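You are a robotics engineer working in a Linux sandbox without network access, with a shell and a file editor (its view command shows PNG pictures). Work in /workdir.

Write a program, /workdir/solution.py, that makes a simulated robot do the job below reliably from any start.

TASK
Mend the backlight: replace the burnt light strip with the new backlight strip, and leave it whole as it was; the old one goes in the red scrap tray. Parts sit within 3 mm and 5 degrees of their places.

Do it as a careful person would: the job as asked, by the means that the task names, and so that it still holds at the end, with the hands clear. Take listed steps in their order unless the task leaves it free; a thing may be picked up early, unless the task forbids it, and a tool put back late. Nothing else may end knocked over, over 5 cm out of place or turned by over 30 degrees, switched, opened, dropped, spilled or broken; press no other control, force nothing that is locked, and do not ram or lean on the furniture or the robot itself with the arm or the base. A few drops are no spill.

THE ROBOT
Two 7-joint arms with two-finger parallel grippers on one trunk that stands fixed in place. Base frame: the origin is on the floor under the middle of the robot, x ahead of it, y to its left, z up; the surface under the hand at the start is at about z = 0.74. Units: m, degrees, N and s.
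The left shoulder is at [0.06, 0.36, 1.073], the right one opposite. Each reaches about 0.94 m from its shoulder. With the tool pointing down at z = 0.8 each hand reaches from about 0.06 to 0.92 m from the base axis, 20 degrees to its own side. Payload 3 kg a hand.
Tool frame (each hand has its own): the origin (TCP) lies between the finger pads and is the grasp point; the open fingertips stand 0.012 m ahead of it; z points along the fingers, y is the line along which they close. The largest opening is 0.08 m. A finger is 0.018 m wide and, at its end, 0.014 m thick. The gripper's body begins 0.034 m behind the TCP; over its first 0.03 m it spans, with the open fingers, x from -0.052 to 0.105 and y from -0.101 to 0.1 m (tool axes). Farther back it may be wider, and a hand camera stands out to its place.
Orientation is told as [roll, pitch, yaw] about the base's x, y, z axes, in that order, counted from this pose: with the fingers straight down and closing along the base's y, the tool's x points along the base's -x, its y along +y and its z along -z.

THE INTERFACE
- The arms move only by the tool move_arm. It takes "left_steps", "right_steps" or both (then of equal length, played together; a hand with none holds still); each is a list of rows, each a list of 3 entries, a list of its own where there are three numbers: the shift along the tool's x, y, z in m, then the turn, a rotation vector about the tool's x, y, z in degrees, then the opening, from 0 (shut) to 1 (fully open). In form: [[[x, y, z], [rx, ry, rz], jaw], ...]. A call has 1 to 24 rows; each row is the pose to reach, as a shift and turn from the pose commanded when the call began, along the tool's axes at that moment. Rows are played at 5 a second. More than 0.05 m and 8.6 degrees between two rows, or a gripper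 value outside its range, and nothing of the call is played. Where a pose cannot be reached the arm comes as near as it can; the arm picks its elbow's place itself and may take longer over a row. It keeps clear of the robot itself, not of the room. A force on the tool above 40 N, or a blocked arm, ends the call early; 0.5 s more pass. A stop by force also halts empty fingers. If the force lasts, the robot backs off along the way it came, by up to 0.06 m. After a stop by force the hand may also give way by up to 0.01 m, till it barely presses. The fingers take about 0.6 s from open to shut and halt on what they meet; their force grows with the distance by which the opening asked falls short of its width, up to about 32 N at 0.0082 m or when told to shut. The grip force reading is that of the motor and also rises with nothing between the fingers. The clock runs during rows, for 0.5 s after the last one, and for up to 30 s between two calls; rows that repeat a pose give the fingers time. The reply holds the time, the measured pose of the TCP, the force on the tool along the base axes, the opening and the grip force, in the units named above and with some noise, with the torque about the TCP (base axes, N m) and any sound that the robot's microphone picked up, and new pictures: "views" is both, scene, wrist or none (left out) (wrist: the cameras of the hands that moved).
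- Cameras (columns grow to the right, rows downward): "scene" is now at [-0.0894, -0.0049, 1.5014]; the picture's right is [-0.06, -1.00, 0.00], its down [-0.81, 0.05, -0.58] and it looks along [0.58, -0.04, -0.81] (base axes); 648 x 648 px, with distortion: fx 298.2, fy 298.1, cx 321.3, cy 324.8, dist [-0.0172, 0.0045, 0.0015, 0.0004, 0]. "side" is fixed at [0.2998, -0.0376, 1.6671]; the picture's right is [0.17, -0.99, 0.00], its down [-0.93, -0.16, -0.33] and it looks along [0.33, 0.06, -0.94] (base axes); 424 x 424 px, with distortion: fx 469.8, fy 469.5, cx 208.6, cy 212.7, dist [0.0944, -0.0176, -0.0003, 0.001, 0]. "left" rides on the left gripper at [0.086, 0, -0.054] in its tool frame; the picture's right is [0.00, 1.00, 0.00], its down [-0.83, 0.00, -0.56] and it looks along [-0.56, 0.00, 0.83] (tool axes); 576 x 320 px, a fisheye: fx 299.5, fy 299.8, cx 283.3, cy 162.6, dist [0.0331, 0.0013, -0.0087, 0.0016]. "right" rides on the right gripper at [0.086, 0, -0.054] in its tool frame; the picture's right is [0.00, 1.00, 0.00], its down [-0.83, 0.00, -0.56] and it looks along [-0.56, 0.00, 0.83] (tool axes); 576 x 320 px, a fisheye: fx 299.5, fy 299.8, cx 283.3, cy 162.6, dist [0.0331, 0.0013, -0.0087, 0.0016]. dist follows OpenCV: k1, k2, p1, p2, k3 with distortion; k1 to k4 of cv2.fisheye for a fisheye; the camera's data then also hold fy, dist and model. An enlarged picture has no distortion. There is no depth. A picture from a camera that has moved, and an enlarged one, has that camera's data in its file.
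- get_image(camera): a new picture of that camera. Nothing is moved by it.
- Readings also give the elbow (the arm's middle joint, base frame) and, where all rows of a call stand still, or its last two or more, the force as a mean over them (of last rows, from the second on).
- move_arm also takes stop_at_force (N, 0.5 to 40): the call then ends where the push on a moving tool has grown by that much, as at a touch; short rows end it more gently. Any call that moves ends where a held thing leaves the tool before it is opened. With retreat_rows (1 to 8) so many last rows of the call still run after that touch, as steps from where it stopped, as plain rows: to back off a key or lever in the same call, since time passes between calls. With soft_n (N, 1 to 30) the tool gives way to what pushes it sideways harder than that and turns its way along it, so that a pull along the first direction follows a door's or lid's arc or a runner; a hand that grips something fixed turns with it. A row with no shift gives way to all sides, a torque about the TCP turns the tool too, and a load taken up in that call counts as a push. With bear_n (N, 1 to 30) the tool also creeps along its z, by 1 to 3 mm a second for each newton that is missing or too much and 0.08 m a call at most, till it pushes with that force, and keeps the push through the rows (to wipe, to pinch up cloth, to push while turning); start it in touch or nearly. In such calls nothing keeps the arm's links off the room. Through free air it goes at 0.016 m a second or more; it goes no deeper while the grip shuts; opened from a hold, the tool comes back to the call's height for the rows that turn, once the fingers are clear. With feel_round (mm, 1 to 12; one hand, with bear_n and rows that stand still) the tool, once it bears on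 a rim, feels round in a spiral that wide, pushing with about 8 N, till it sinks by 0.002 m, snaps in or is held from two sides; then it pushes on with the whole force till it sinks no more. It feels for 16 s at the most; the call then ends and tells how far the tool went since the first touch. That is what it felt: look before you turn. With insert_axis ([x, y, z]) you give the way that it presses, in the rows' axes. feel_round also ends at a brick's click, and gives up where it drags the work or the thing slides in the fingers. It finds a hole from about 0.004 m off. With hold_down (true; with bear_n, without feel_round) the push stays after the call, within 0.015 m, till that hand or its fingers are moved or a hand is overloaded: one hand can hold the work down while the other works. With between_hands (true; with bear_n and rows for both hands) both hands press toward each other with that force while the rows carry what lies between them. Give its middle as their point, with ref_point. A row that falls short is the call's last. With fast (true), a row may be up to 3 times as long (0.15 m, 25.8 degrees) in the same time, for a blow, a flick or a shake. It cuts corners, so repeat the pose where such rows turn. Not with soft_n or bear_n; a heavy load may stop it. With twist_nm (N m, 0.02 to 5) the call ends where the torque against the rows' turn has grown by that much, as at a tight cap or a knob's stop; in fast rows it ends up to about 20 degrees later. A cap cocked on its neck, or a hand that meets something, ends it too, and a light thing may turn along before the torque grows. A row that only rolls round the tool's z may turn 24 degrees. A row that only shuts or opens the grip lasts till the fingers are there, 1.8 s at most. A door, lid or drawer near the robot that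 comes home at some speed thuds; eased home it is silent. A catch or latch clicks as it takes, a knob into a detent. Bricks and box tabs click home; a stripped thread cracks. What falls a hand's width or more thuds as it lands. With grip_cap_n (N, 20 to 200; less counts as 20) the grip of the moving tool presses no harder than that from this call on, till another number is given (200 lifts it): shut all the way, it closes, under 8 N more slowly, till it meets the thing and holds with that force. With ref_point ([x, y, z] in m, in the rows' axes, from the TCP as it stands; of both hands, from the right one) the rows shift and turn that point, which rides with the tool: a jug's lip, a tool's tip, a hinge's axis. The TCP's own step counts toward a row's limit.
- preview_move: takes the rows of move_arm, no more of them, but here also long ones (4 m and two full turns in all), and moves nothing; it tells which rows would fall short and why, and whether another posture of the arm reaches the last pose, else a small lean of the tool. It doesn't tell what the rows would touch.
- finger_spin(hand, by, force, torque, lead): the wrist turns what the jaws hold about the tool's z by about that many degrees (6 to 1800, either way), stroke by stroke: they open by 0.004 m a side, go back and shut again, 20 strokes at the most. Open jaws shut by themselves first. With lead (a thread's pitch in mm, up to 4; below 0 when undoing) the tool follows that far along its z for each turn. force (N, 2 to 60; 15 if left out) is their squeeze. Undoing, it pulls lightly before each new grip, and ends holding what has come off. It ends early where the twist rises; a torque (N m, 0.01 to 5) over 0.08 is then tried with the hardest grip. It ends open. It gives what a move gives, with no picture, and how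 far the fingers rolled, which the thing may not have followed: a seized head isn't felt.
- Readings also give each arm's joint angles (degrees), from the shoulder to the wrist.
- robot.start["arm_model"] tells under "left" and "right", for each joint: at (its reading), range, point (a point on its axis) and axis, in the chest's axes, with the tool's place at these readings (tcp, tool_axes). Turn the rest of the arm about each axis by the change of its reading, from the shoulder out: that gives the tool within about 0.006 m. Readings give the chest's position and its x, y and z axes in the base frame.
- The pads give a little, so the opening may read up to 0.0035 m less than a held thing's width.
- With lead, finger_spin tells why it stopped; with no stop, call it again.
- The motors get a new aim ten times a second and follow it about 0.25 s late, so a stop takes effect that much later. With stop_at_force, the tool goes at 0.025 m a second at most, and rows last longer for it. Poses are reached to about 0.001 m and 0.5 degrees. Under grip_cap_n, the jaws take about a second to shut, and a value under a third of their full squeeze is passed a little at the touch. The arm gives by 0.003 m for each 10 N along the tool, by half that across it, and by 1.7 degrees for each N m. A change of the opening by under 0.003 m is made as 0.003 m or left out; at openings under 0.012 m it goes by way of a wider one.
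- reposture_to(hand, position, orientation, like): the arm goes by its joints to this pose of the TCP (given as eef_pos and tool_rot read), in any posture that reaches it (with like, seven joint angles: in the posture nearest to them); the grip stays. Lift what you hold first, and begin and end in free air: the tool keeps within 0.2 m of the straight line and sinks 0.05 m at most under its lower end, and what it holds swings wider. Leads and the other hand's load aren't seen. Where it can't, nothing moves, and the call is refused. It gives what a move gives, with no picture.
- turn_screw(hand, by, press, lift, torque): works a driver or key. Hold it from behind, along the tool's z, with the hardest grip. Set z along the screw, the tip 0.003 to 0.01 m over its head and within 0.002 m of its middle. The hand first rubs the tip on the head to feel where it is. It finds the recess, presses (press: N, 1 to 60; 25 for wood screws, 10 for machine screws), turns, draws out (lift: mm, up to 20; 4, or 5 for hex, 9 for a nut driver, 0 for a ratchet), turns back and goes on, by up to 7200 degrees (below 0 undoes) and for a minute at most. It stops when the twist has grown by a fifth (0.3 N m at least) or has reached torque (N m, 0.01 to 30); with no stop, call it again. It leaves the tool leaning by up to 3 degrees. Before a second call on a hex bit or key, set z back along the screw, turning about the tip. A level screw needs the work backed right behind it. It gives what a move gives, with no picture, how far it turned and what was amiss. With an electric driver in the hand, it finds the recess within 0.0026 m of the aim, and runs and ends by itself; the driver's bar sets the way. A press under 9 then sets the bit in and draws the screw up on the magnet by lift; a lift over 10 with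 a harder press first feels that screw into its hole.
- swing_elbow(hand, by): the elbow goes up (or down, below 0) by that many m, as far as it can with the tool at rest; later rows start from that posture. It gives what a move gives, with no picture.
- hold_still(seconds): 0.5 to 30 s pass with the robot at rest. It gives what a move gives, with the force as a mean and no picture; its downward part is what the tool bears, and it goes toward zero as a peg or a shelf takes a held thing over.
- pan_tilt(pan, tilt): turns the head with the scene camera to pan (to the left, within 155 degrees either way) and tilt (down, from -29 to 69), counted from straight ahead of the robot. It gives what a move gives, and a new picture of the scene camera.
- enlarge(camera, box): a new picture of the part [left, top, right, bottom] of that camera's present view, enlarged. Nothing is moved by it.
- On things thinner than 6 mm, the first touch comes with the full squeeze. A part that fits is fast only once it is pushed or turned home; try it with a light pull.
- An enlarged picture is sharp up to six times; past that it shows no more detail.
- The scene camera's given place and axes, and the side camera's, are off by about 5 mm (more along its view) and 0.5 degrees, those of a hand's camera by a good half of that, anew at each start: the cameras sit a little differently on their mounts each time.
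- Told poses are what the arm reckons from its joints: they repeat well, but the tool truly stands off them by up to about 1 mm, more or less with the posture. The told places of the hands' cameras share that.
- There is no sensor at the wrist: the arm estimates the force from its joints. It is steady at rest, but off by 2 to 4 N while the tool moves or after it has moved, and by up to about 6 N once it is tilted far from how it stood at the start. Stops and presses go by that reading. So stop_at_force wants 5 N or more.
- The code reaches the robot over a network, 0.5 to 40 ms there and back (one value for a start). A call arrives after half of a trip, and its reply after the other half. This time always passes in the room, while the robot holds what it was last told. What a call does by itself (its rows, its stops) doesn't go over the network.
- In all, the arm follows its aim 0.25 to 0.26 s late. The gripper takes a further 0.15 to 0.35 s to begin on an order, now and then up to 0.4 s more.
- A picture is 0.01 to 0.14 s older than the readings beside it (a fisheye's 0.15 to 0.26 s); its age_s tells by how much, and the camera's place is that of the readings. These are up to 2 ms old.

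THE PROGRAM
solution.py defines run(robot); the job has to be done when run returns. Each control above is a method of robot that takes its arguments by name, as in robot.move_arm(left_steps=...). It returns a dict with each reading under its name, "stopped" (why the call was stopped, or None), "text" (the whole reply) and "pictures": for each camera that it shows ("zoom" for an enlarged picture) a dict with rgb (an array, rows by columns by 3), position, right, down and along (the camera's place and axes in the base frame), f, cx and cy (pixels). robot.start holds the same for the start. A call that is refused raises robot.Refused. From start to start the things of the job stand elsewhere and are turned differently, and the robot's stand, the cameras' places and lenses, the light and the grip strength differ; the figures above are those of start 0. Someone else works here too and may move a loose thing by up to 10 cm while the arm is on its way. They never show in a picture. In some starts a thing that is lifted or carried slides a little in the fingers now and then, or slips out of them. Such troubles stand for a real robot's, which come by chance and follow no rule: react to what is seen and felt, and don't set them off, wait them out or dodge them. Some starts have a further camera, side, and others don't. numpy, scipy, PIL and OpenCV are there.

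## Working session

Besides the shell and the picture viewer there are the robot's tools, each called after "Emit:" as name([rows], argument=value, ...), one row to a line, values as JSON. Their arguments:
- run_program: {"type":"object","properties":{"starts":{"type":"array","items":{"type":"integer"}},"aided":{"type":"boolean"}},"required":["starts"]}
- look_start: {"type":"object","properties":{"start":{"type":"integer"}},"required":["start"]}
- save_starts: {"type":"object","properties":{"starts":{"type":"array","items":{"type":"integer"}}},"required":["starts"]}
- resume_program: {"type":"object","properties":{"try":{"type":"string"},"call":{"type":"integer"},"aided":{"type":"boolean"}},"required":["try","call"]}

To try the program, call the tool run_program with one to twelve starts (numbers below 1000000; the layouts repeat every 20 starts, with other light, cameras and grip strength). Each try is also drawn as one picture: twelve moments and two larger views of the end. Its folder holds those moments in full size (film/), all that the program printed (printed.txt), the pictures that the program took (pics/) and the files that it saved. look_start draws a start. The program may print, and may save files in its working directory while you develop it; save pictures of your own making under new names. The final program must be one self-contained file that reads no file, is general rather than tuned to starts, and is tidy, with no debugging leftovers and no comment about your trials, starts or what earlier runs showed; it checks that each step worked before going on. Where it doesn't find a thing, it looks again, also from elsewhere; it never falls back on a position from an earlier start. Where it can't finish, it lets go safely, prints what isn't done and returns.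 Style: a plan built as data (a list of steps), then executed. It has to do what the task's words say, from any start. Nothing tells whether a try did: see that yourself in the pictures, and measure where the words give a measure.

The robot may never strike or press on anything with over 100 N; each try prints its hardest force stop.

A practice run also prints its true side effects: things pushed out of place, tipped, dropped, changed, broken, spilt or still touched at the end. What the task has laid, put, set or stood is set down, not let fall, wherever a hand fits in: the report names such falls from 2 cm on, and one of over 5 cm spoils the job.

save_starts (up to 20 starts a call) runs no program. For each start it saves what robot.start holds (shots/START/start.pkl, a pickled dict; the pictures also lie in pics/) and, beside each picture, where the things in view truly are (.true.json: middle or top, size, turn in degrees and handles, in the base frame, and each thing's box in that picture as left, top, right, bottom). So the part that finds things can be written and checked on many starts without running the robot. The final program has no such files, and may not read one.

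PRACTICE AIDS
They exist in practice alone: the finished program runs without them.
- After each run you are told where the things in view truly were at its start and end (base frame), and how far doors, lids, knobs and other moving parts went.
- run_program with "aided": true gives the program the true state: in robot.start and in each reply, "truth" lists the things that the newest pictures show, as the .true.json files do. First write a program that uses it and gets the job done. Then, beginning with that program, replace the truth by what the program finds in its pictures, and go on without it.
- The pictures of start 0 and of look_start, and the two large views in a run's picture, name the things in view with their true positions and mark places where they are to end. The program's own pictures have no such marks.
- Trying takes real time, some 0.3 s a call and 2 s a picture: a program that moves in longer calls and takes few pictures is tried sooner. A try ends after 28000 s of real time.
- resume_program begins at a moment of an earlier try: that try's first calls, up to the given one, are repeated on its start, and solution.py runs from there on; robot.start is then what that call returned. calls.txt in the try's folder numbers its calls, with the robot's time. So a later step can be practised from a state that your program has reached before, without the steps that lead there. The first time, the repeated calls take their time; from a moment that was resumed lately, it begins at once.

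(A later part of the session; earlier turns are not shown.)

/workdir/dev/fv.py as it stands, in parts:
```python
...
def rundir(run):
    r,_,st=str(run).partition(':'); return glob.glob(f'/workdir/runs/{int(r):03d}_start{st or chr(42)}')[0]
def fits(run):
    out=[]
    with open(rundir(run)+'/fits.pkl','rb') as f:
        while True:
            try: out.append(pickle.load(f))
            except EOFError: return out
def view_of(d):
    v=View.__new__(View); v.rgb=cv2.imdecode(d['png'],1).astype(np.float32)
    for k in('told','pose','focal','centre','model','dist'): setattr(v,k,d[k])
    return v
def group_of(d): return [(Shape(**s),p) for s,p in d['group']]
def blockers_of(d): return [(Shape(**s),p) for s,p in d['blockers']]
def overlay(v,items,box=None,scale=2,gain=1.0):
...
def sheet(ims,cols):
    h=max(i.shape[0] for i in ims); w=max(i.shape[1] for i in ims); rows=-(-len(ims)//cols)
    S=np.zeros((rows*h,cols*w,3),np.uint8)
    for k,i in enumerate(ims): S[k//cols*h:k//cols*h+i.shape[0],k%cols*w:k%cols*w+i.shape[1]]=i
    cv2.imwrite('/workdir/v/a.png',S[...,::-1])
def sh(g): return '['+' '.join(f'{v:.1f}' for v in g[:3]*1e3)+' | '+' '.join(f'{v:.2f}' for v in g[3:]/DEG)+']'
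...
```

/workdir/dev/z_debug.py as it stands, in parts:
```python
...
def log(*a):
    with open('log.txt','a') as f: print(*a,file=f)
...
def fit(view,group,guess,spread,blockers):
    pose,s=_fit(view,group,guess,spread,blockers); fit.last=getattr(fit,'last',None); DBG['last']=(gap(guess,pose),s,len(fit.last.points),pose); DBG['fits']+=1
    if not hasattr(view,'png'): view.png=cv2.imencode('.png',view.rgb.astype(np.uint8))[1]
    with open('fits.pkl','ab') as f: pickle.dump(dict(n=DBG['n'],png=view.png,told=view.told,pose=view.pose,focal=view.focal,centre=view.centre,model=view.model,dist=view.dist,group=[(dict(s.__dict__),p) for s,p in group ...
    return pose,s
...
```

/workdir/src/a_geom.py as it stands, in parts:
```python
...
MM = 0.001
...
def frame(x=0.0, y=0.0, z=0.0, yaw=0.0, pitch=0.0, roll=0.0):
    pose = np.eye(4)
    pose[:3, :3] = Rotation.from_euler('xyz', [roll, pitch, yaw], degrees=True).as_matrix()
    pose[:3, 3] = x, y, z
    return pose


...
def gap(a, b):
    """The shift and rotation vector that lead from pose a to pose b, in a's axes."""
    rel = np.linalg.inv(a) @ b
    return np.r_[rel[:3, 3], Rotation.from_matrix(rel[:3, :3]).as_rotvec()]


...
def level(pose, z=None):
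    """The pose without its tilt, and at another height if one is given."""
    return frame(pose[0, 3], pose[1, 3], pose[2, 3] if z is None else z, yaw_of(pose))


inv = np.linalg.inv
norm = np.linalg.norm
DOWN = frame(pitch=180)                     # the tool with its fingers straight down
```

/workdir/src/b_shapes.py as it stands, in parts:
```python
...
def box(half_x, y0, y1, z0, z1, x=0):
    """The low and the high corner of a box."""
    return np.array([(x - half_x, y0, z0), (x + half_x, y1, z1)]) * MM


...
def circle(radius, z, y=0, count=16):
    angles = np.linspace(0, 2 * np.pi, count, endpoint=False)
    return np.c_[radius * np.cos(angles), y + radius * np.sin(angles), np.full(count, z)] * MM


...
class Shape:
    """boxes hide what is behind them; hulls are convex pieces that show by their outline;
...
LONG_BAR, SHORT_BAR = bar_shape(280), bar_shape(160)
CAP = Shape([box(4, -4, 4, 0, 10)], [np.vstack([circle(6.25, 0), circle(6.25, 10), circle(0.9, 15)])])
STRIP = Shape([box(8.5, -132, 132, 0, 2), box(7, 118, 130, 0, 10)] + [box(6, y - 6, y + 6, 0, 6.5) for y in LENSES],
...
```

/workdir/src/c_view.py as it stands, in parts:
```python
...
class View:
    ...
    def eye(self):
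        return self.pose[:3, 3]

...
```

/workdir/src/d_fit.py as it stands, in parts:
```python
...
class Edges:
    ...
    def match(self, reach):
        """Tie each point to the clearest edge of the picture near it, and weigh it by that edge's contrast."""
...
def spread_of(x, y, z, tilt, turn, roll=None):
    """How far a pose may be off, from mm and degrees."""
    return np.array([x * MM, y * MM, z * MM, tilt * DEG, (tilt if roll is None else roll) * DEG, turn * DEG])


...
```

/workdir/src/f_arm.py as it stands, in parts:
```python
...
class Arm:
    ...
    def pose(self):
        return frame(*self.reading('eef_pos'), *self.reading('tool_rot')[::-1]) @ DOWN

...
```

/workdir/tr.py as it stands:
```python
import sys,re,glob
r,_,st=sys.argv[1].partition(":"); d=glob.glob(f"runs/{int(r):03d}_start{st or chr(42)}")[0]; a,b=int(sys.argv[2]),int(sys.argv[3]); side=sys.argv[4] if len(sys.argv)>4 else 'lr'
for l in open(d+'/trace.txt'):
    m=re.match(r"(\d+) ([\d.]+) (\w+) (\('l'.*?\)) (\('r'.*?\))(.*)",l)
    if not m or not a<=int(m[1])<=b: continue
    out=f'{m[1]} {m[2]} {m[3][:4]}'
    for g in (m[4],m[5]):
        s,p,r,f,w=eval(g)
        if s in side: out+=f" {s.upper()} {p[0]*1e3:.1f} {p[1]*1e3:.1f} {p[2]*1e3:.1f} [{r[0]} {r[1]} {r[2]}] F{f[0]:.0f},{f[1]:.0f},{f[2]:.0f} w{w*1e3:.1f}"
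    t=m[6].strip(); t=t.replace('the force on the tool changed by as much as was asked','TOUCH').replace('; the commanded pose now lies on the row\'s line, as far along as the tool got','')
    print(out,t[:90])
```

View /workdir/v/a.png

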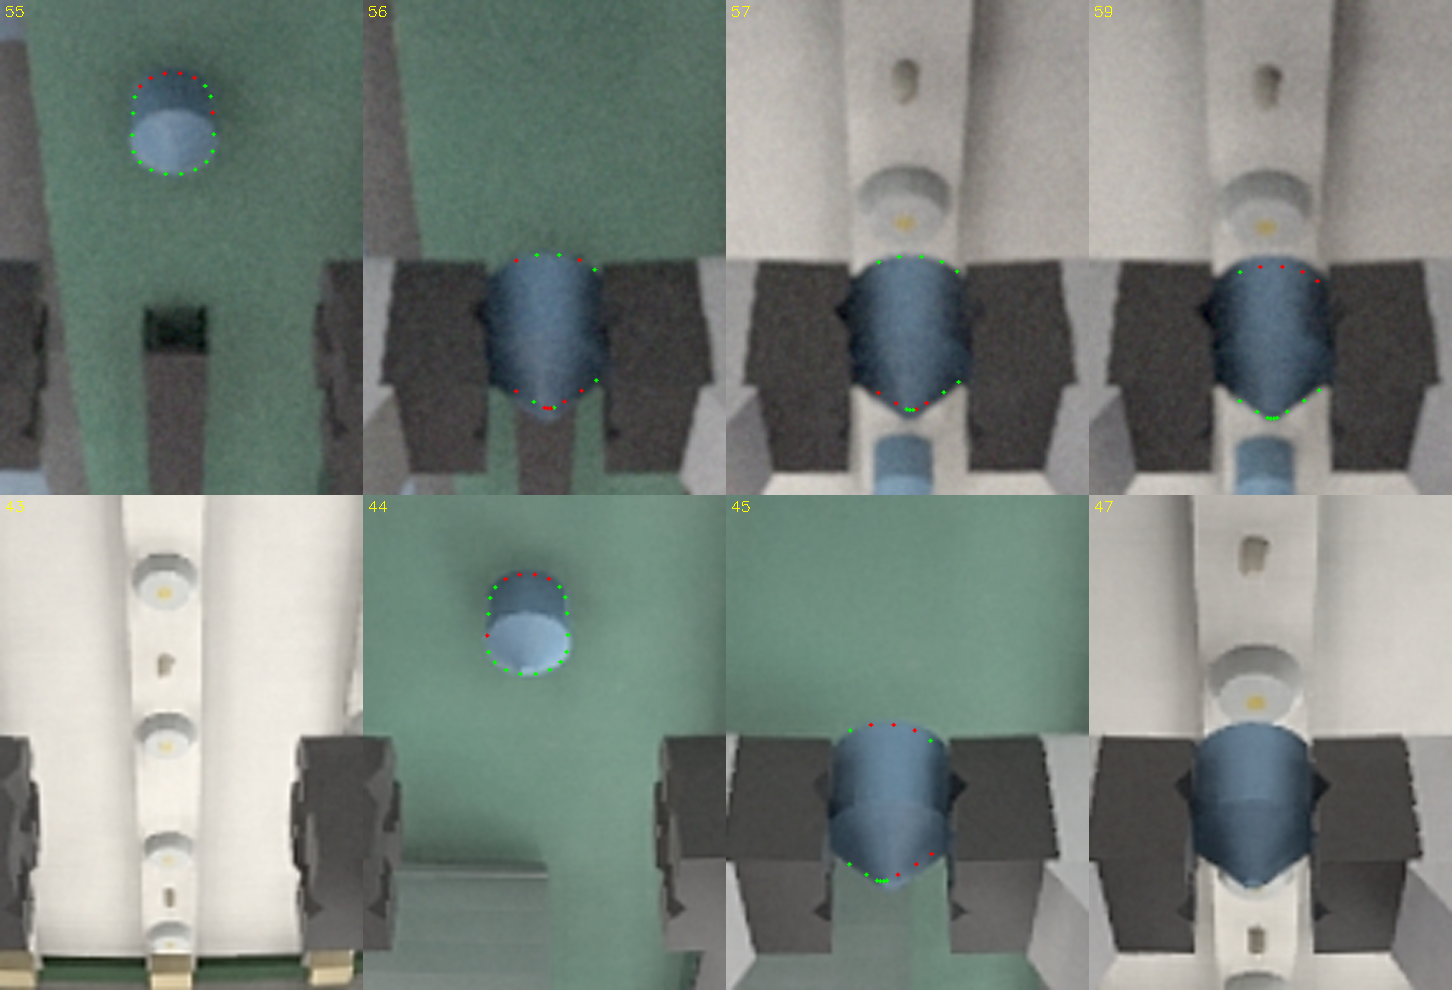

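```bash
cd /workdir && sed -i 's/circle(6.25, 0), circle(6.25, 10), circle(0.9, 15)/circle(6.4, 0), circle(6.4, 10), circle(0.9, 15.6)/' src/b_shapes.py && cat > dev/t8.py <<'E'
from fv import *
PIN=Shape([box(1,-1,1,0,5)],[np.vstack([circle(1.8,0,count=8),circle(1.8,5.3,count=8),circle(.9,7,count=8)])])
def regroup(d): return [(CAP if len(s.hulls)==1 and len(s.hulls[0])==48 else s,p) for s,p in group_of(d)]
def T(d,name,pose):
    ts=[t for t in d['truth'] if name in t['name'] and not t.get('old')]
    if not ts: return np.full(3,np.nan)
    t=min(ts,key=lambda t:norm(np.array(t['centre'])-pose[:3,3]-[0,0,.008])); return (np.r_[t['centre'][:2],t['foot_top_z'][0]]-pose[:3,3])*1e3
ims=[]
for run in ('20','23:7','23:14','23:3','23:9','23:12'):
    F=fits(run); last=None; c=0
    for k,d in enumerate(F[:-1]):
        if len(d['group'])==1 and len(d['group'][0][0]['hulls'])==1 and len(d['group'][0][0]['hulls'][0])==48 and len(F[k+1]['group'])>3 and F[k+1]['n']-d['n']<=2:
            e=F[k+1]; v=view_of(e); side=np.sign(v.eye[1]-d['result'][1,3])
            c=c+1 if side==last else 0; last=side
            if c>1: continue
            P,s=fit(v,regroup(e),e['guess'],e['spread'],blockers_of(e))
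            pin=P@frame(0,(78 if side>0 else -26)*MM,.011)
            Q,s2=fit(v,[(PIN,np.eye(4))],pin,spread_of(1,1,.01,.01,.01),[])
            C,s3=fit(v,[(CAP,np.eye(4))],d['guess'],spread_of(.3,1.5,1,.3,.01),blockers_of(d))
            side_caps=np.nanmean([T(e,'pin',P@p) for s_,p in regroup(e) if s_ is CAP and abs(p[1,3]-(78 if side>0 else -26)*MM)<.001],0)
            print(run,k,'L' if side>0 else 'R','old->new',sh(gap(e['result'],P))[:16],'pin',sh(gap(pin,Q))[:10],round(s2,2),'Tside',np.round(side_caps,1),'Theld',np.round(T(d,'pin',C),1),round(s3,2))
            if c==0: ims.append(overlay(v,[([(PIN,np.eye(4))],Q,[]),([(CAP,np.eye(4))],C,blockers_of(d))],(255,170,315,305),3.6,1.3))
sheet(ims,6)
E
python dev/t8.py 2>&1 | grep -v Warn
```

```text
20 44 R old->new [-0.0 0.1 -0.0 | pin [0.2 -0.8  1.0 Tside [ 0.1 -0.4 -1. ] Theld [ 0.1 -0.7 -0.7] 1.0
20 47 R old->new [-0.0 0.1 -0.0 | pin [0.1 -0.5  0.83 Tside [ 0.2 -0.4 -1.3] Theld [-0.5 -0.3 -0.8] 1.0
20 70 L old->new [0.0 0.0 -0.0 |  pin [0.1 0.9 - 1.0 Tside [-0.  -0.6 -0.5] Theld [-0.4 -0.9 -0.3] 1.0
23:7 46 R old->new [-0.0 0.0 -0.0 | pin [0.2 -0.4  1.0 Tside [ 0.3 -0.2 -0.2] Theld [ 0.2 -1.4  0.2] 1.0
23:7 49 R old->new [0.0 0.1 -0.0 |  pin [0.1 -0.6  0.75 Tside [ 0.5 -0.4 -0.3] Theld [ 0.5 -1.5 -0.1] 1.0
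23:7 57 L old->new [-0.0 0.0 -0.0 | pin [0.1 1.0 - 1.0 Tside [ 1.  -0.4 -0.4] Theld [0.8 0.2 0.3] 1.0
23:7 60 L old->new [-0.0 -0.0 0.0 | pin [0.1 0.7 - 0.83 Tside [ 0.9 -0.3 -0.5] Theld [0.8 1.4 0.6] 1.0
23:14 43 R old->new [-0.0 -0.0 0.0 | pin [0.4 -0.6  0.75 Tside [-0.8  0.1 -1. ] Theld [-0.1 -0.7 -0.5] 1.0
23:14 46 R old->new [0.0 0.0 -0.0 |  pin [0.4 -0.7  0.83 Tside [-0.9  0.1 -1.1] Theld [-0.6 -0.8 -0.3] 1.0
23:14 54 L old->new [0.0 0.0 -0.0 |  pin [0.2 1.0 - 1.0 Tside [-0.8 -0.4 -0.4] Theld [-0.5  0.9  0.9] 1.0
23:14 57 L old->new [0.0 0.0 -0.0 |  pin [0.1 0.5 - 0.83 Tside [-0.  -0.6 -0.8] Theld [-0.3  1.   0.4] 1.0
23:3 43 R old->new [-0.0 0.0 -0.0 | pin [0.0 -0.8  1.0 Tside [-0.5  0.1  0.3] Theld [-0.1 -0.3  0.8] 1.0
23:3 48 L old->new [-0.0 0.0 -0.1 | pin [-0.0 0.6  0.83 Tside [ 0.5  1.3 -0.7] Theld [0.6 1.2 0.1] 1.0
23:3 51 L old->new [0.0 0.0 -0.1 |  pin [-0.1 0.6  0.83 Tside [ 0.3  1.4 -0.8] Theld [ 0.7  1.4 -0.4] 1.0
23:9 43 R old->new [0.0 0.0 -0.0 |  pin [0.2 -0.5  0.83 Tside [-0.2  0.3 -0.8] Theld [-0.4 -0.6 -0. ] 1.0
23:9 46 R old->new [0.0 0.1 -0.0 |  pin [0.2 -0.6  0.92 Tside [-0.1  0.3 -0.8] Theld [-0.1 -0.6 -0.4] 1.0
23:9 54 L old->new [0.0 0.0 -0.0 |  pin [0.2 0.9 - 0.92 Tside [-1.7 -0.6 -0.4] Theld [-1.2  0.7  0.6] 1.0
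23:12 43 R old->new [-0.0 0.0 -0.0 | pin [0.3 -0.7  1.0 Tside [ 1.   1.1 -0.2] Theld [ 0.3 -0.5  0.7] 1.0
23:12 48 L old->new [-0.0 0.0 -0.0 | pin [-0.1 0.9  0.92 Tside [ 1.2  0.9 -0.5] Theld [ 0.8  0.6 -1. ] 1.0
```

View /workdir/v/a.png

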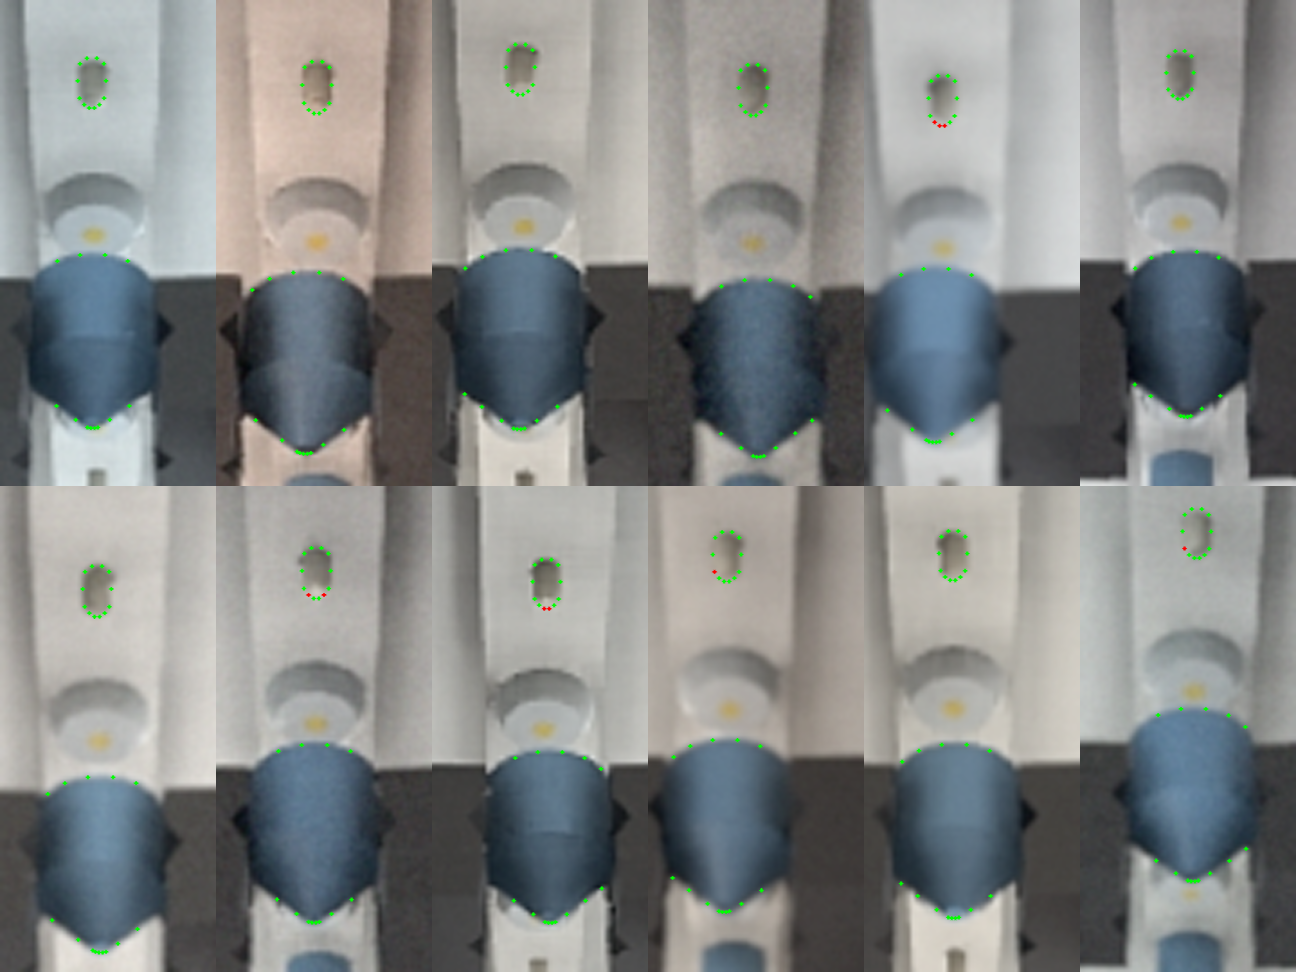

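```bash
cd /workdir && cat > dev/t9.py <<'E'
exec(open('/workdir/dev/t8.py').read().split('ims=[]')[0])
import re
R=[]
for run in ('20','23:7','23:14','23:3','23:9','23:12'):
    F=fits(run); last=None; c=0
    H=[float(m) for m in re.findall(r'fix .* pan \[.* ([\d.]+) *\]',open(rundir(run)+'/log.txt').read())]
    tr={}
    for l in open(rundir(run)+'/trace.txt'):
        m=re.match(r"(\d+) ([\d.]+) (\w+) (\('l'.*?\)) (\('r'.*?\))(.*)",l); tr[int(m[1])]=(eval(m[4]),eval(m[5]))
    tool=lambda n,i: frame(*tr[n][i][1],*tr[n][i][2][::-1])@DOWN
    for k,d in enumerate(F[:-1]):
        if len(d['group'])==1 and len(d['group'][0][0]['hulls'])==1 and len(d['group'][0][0]['hulls'][0])==48 and len(F[k+1]['group'])>3 and F[k+1]['n']-d['n']<=2:
            e=F[k+1]; v=view_of(e); side=np.sign(v.eye[1]-d['result'][1,3]); i=int(side<0)
            c=c+1 if side==last else 0; last=side
            if c>0: continue
            P,s=fit(v,regroup(e),level(e['guess'],H[i]),spread_of(1,1,.05,.03,.3),blockers_of(e))
            ed=fit.last
            pin=P@frame(0,(78 if side>0 else -26)*MM,.011)
            Q,s2=fit(v,[(PIN,np.eye(4))],pin,spread_of(1,1,.01,.01,.01),[])
            caps=[(s_,p) for s_,p in regroup(e) if s_ is CAP and abs(p[1,3]-(78 if side>0 else -26)*MM)<.001]
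            S,_=fit(v,caps,P,spread_of(1,1,.01,.01,.01),blockers_of(e))
            pre=F[k-2]; B,s4=fit(view_of(pre),[(CAP,np.eye(4))],level(pre['guess'],H[i]),spread_of(3,3,.05,.1,.01),blockers_of(pre))
            ng=pre['n']+3; hand=inv(tool(ng,i))@B; hand[1,3]=0
            C0=tool(d['n'],i)@hand
            C,s3=fit(v,[(CAP,np.eye(4))],C0,spread_of(.3,1.5,.15,.3,.01),blockers_of(d))
            Ts=np.nanmean([T(e,'pin',P@p) for s_,p in caps],0); f=np.array([1,side,1])
            row=np.r_[gap(pin,Q)[1]*1e3*side,gap(P,S)[1]*1e3*side,gap(C0,C)[:2]*1e3*[1,side],(T(d,'pin',C0)-Ts)*f,(T(d,'pin',C)-Ts)*f]; R.append(row)
            print(run,k,'LR'[i],round(s,2),round(s3,2),np.round(row,1))
print('pin-pan, sidecaps-pan, fit-pre(x,y), Tpre-Tside, Tfit-Tside (y toward camera)'); print(np.round(np.mean(R,0),2)); print(np.round(np.std(R,0),2))
E
python dev/t9.py 2>&1 | grep -v Warn
```

```text
20 44 R 0.67 1.0 [ 0.4  0.1 -0.1 -0.6 -0.6  0.9  0.5 -0.5  1.5  0.4]
20 70 L 0.87 0.79 [ 0.6  0.1  0.1 -1.5 -0.   0.6  1.4 -0.1  2.1  1.3]
23:7 46 R 0.97 0.86 [ 0.3 -0.  -0.4 -0.9 -0.6  1.2  0.9 -0.2  2.1  0.8]
23:7 57 L 0.59 1.0 [ 0.4 -0.3 -0.2 -0.7 -1.2  0.9  0.6 -1.1  1.5  0.6]
23:14 43 R 0.59 0.77 [ 0.5  0.   0.1 -0.9  0.7  0.5  0.2  0.6  1.4  0.2]
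23:14 54 L 1.0 0.79 [ 0.8  0.1  0.7 -1.3  1.4  0.8  1.8  0.6  2.1  1.7]
23:3 43 R 0.79 1.0 [ 0.7  0.  -0.   0.4  0.3  0.9  0.3  0.4  0.4  0.2]
23:3 48 L 0.54 0.67 [-0.1 -0.5 -0.1 -2.  -1.6 -0.1  1.  -1.4  1.9  0.9]
23:9 43 R 0.68 0.92 [ 0.2  0.1  0.2 -0.5 -0.5  1.   0.5 -0.7  1.5  0.5]
23:9 54 L 0.59 0.86 [ 0.4 -0.3  0.6 -0.7  0.3  1.7  1.2 -0.3  2.5  1.1]
23:12 43 R 0.65 0.79 [ 0.4 -0.  -0.6 -0.7 -2.   1.8  1.  -1.4  2.5  1. ]
23:12 48 L 0.83 1.0 [ 0.5 -0.1 -0.5  0.3 -1.   1.2  0.  -0.5  0.9 -0. ]
pin-pan, sidecaps-pan, fit-pre(x,y), Tpre-Tside, Tfit-Tside (y toward camera)
[ 0.42 -0.08 -0.02 -0.76 -0.41  0.95  0.78 -0.39  1.71  0.72]
[0.24 0.18 0.37 0.66 0.93 0.5  0.49 0.67 0.59 0.49]
```

```bash
cd /workdir && for dz in 0 0.0007; do for cone in 0 1; do sed "s/^    tr={}/    H=[h+$dz for h in H]; tr={}/; s/^R=\[\]/R=[]\nif $cone: CAP.hulls=[np.vstack([circle(6.4,0),circle(6.4,10)]),np.vstack([circle(6.4,10),circle(.9,15.6)])]/; s/^            print(run.*/            R[-1]=np.r_[row,s,s3,s4]/" dev/t9.py > dev/t9b.py; echo dz $dz cone $cone; python dev/t9b.py 2>&1 | grep -v Warn | tail -4 | tr '\n' ' ' | sed 's/\] \[/]\n[/; s/.*camera)//'; echo; done; done
```

```text
dz 0 cone 0
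 [ 0.42 -0.08 -0.02 -0.76 -0.41  0.95  0.78 -0.39  1.71  0.72  0.73  0.87   0.84]
[0.24 0.18 0.37 0.66 0.93 0.5  0.49 0.67 0.59 0.49 0.15 0.11 0.1 ] 
dz 0 cone 1
 [ 0.47 -0.05 -0.01 -0.89 -0.07  0.84  0.83 -0.06  1.73  0.77  0.77  0.64   0.88]
[0.21 0.14 0.4  0.65 0.82 0.48 0.51 0.51 0.59 0.51 0.13 0.1  0.08] 
dz 0.0007 cone 0
 [ 0.71  0.08 -0.02 -0.48  0.03  0.45  0.72  0.04  0.93  0.68  0.97  0.97   0.85]
[0.21 0.11 0.45 0.58 0.81 0.51 0.49 0.44 0.56 0.47 0.06 0.06 0.11] 
dz 0.0007 cone 1
 [ 0.69  0.08 -0.01 -0.6   0.03  0.37  0.71  0.04  0.96  0.66  0.95  0.72   0.89]
[0.21 0.11 0.48 0.56 0.81 0.51 0.49 0.43 0.56 0.47 0.06 0.09 0.07] 
```

```bash
cd /workdir && for s in 7 14 9 12 3; do awk '/^==/{n=$2" "$3" "$4} /home \[/{h=$4" "$NF} /let go/{ if (n ~ /put_in/) printf "%s:%s/%s  ", substr(n,8,7), h, $3; else printf "%s:%s  ", substr(n,11,7),$3}' runs/023_start$s/log.txt | sed 's/z=//g'; echo; done; grep -h -B1 -A0 "heard: snap" runs/023_start7/trace.txt | head -0; python tr.py 23:7 600 712 | grep -B3 snap | cut -c1-150 | head -24
```

```text
right r:1.7  left ri:1.1  near ri:0.7  near ri:1.4  far rim:2.2  diffuse:-0.8  left su:1.1  right s:0.7  t strip:6.2  new str:-0.3 F=2/9.1  right s:-0.7 F=6/10.6  left su:-1.6 F=8/10.1  diffuse:-0.3 F=-0/27.1  far rim:-0.6 F=18/32.3  near ri:1.7 F=23/33.6  left ri:0.4 F=23/32.3  right r:1.0 F=31/33.5  
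right r:1.4  left ri:1.5  near ri:0.5  far rim:1.3  diffuse:1.1  left su:0.1  right s:0.8  t strip:7.9  new str:-0.2 F=0/9.3  right s:-0.8 F=4/11.6  left su:-2.6 F=10/9.5  diffuse:-0.1 F=-1/27.9  far rim:-1.5 F=22/31.4  near ri:1.4 F=16/33.4  left ri:3.4 F=26/35.4  right r:-0.2 F=25/31.6  
right r:2.1  left ri:-0.1  near ri:1.7  far rim:1.7  diffuse:0.7  left su:1.2  right s:1.9  t strip:6.5  new str:-0.2 F=-1/9.0  right s:-1.8 F=8/10.4  left su:-2.2 F=9/9.3  diffuse:-0.4 F=2/27.6  far rim:-0.0 F=18/33.1  near ri:0.3 F=20/32.0  left ri:0.3 F=20/0.8  left ri:-0.0 F=14/31.7  right r:0.7 F=21/33.1  
right r:2.6  left ri:0.5  near ri:1.3  far rim:2.3  diffuse:1.8  left su:1.1  right s:0.8  t strip:8.1  new str:-0.3 F=1/9.7  right s:-1.2 F=7/10.6  left su:-0.9 F=9/11.2  diffuse:0.3 F=0/28.3  far rim:-0.3 F=17/32.4  near ri:3.6 F=14/35.2  
right r:1.3  left ri:1.3  near ri:0.2  far rim:0.6  diffuse:1.6  left su:1.4  right s:1.2  t strip:7.7  new str:-0.1 F=6/10.0  right s:0.1 F=8/11.3  left su:-0.7 F=9/11.5  diffuse:-0.7 F=9/1.3  diffuse:-0.0 F=1/27.7  far rim:-1.5 F=23/31.1  near ri:1.7 F=24/33.4  left ri:1.7 F=24/1.6  left ri:1.7 F=24/2.5  left ri:1.7 F=24/2.6  
608 705.5 move L 526.8 230.9 917.7 [0.1 -0.1 -90.0] F0,0,1 w28.0 R 639.8 -92.2 792.9 [-0.1 0.0 89.4] F-2,-1,8 w11.5 
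609 706.4 move L 526.7 230.9 917.7 [0.1 -0.1 -90.0] F0,1,1 w28.0 R 639.9 -92.1 792.7 [-0.1 0.0 89.4] F-6,-2,14 w11.5 
610 707.3 move L 526.7 230.9 917.7 [0.1 -0.1 -90.0] F0,0,1 w28.0 R 639.8 -92.1 792.7 [-0.1 0.1 89.4] F-5,-4,18 w11.5 
611 708.2 move L 526.6 230.9 917.8 [0.1 -0.1 -90.0] F0,0,1 w28.0 R 639.5 -92.3 791.9 [-0.2 0.0 89.4] F-7,-5,18 w11.5 heard: snap
--
637 735.1 move L 527.0 230.8 917.5 [0.1 -0.1 -90.0] F0,0,-1 w28.0 R 457.0 -90.3 793.2 [-0.1 0.0 89.4] F-4,-5,14 w11.5 
638 736.0 move L 526.9 230.8 917.6 [0.1 -0.1 -90.0] F0,0,-1 w28.0 R 457.1 -90.2 793.1 [0.0 0.0 89.4] F-3,-5,17 w11.5 
639 736.9 move L 526.8 230.8 917.6 [0.1 -0.1 -90.0] F0,0,-1 w28.0 R 457.2 -90.1 793.0 [-0.1 -0.1 89.4] F-3,-6,19 w11.5 
640 737.9 move L 526.8 230.7 917.6 [0.1 -0.1 -90.0] F0,0,-1 w28.0 R 457.0 -90.7 792.2 [-0.1 0.0 89.4] F-5,-7,23 w11.5 heard: snap
--
669 773.9 move L 548.3 58.9 794.2 [0.0 -1.0 -0.5] F-2,0,15 w11.5 R 526.4 -409.4 917.8 [-0.2 -0.2 90.0] F0,1,1 w27.5 
670 774.8 move L 548.4 58.8 794.1 [0.0 -0.9 -0.5] F-3,1,18 w11.5 R 526.4 -409.4 917.8 [-0.2 -0.2 90.0] F-0,1,1 w27.5 
671 775.7 move L 548.3 58.9 794.2 [0.0 -0.9 -0.6] F-4,2,23 w11.5 R 526.3 -409.4 917.9 [-0.2 -0.2 90.0] F-0,1,1 w27.5 
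672 776.6 move L 548.0 59.2 793.2 [0.0 -0.9 -0.5] F-6,4,23 w11.5 R 526.2 -409.4 917.9 [-0.2 -0.2 90.0] F-0,2,0 w27.5 heard: snap
--
702 813.2 move L 526.9 230.4 918.1 [-0.1 -0.1 -89.9] F-0,-0,0 w27.5 R 548.0 -242.9 792.8 [0.1 -0.5 -0.7] F-3,-4,19 w11.5 
703 814.1 move L 526.8 230.4 918.1 [-0.1 -0.1 -89.9] F-0,-0,0 w27.5 R 548.1 -242.8 792.7 [0.1 -0.6 -0.7] F-4,-5,24 w11.5 
704 815.0 move L 526.8 230.5 918.2 [-0.1 -0.1 -89.9] F-0,-0,0 w27.5 R 548.2 -242.8 792.6 [0.1 -0.6 -0.7] F-5,-6,27 w11.5 
705 815.9 move L 526.6 230.5 918.2 [0.0 -0.1 -89.9] F0,-0,0 w27.5 R 547.6 -243.1 791.6 [0.0 -0.5 -0.6] F-9,-6,31 w11.5 heard: snap
```

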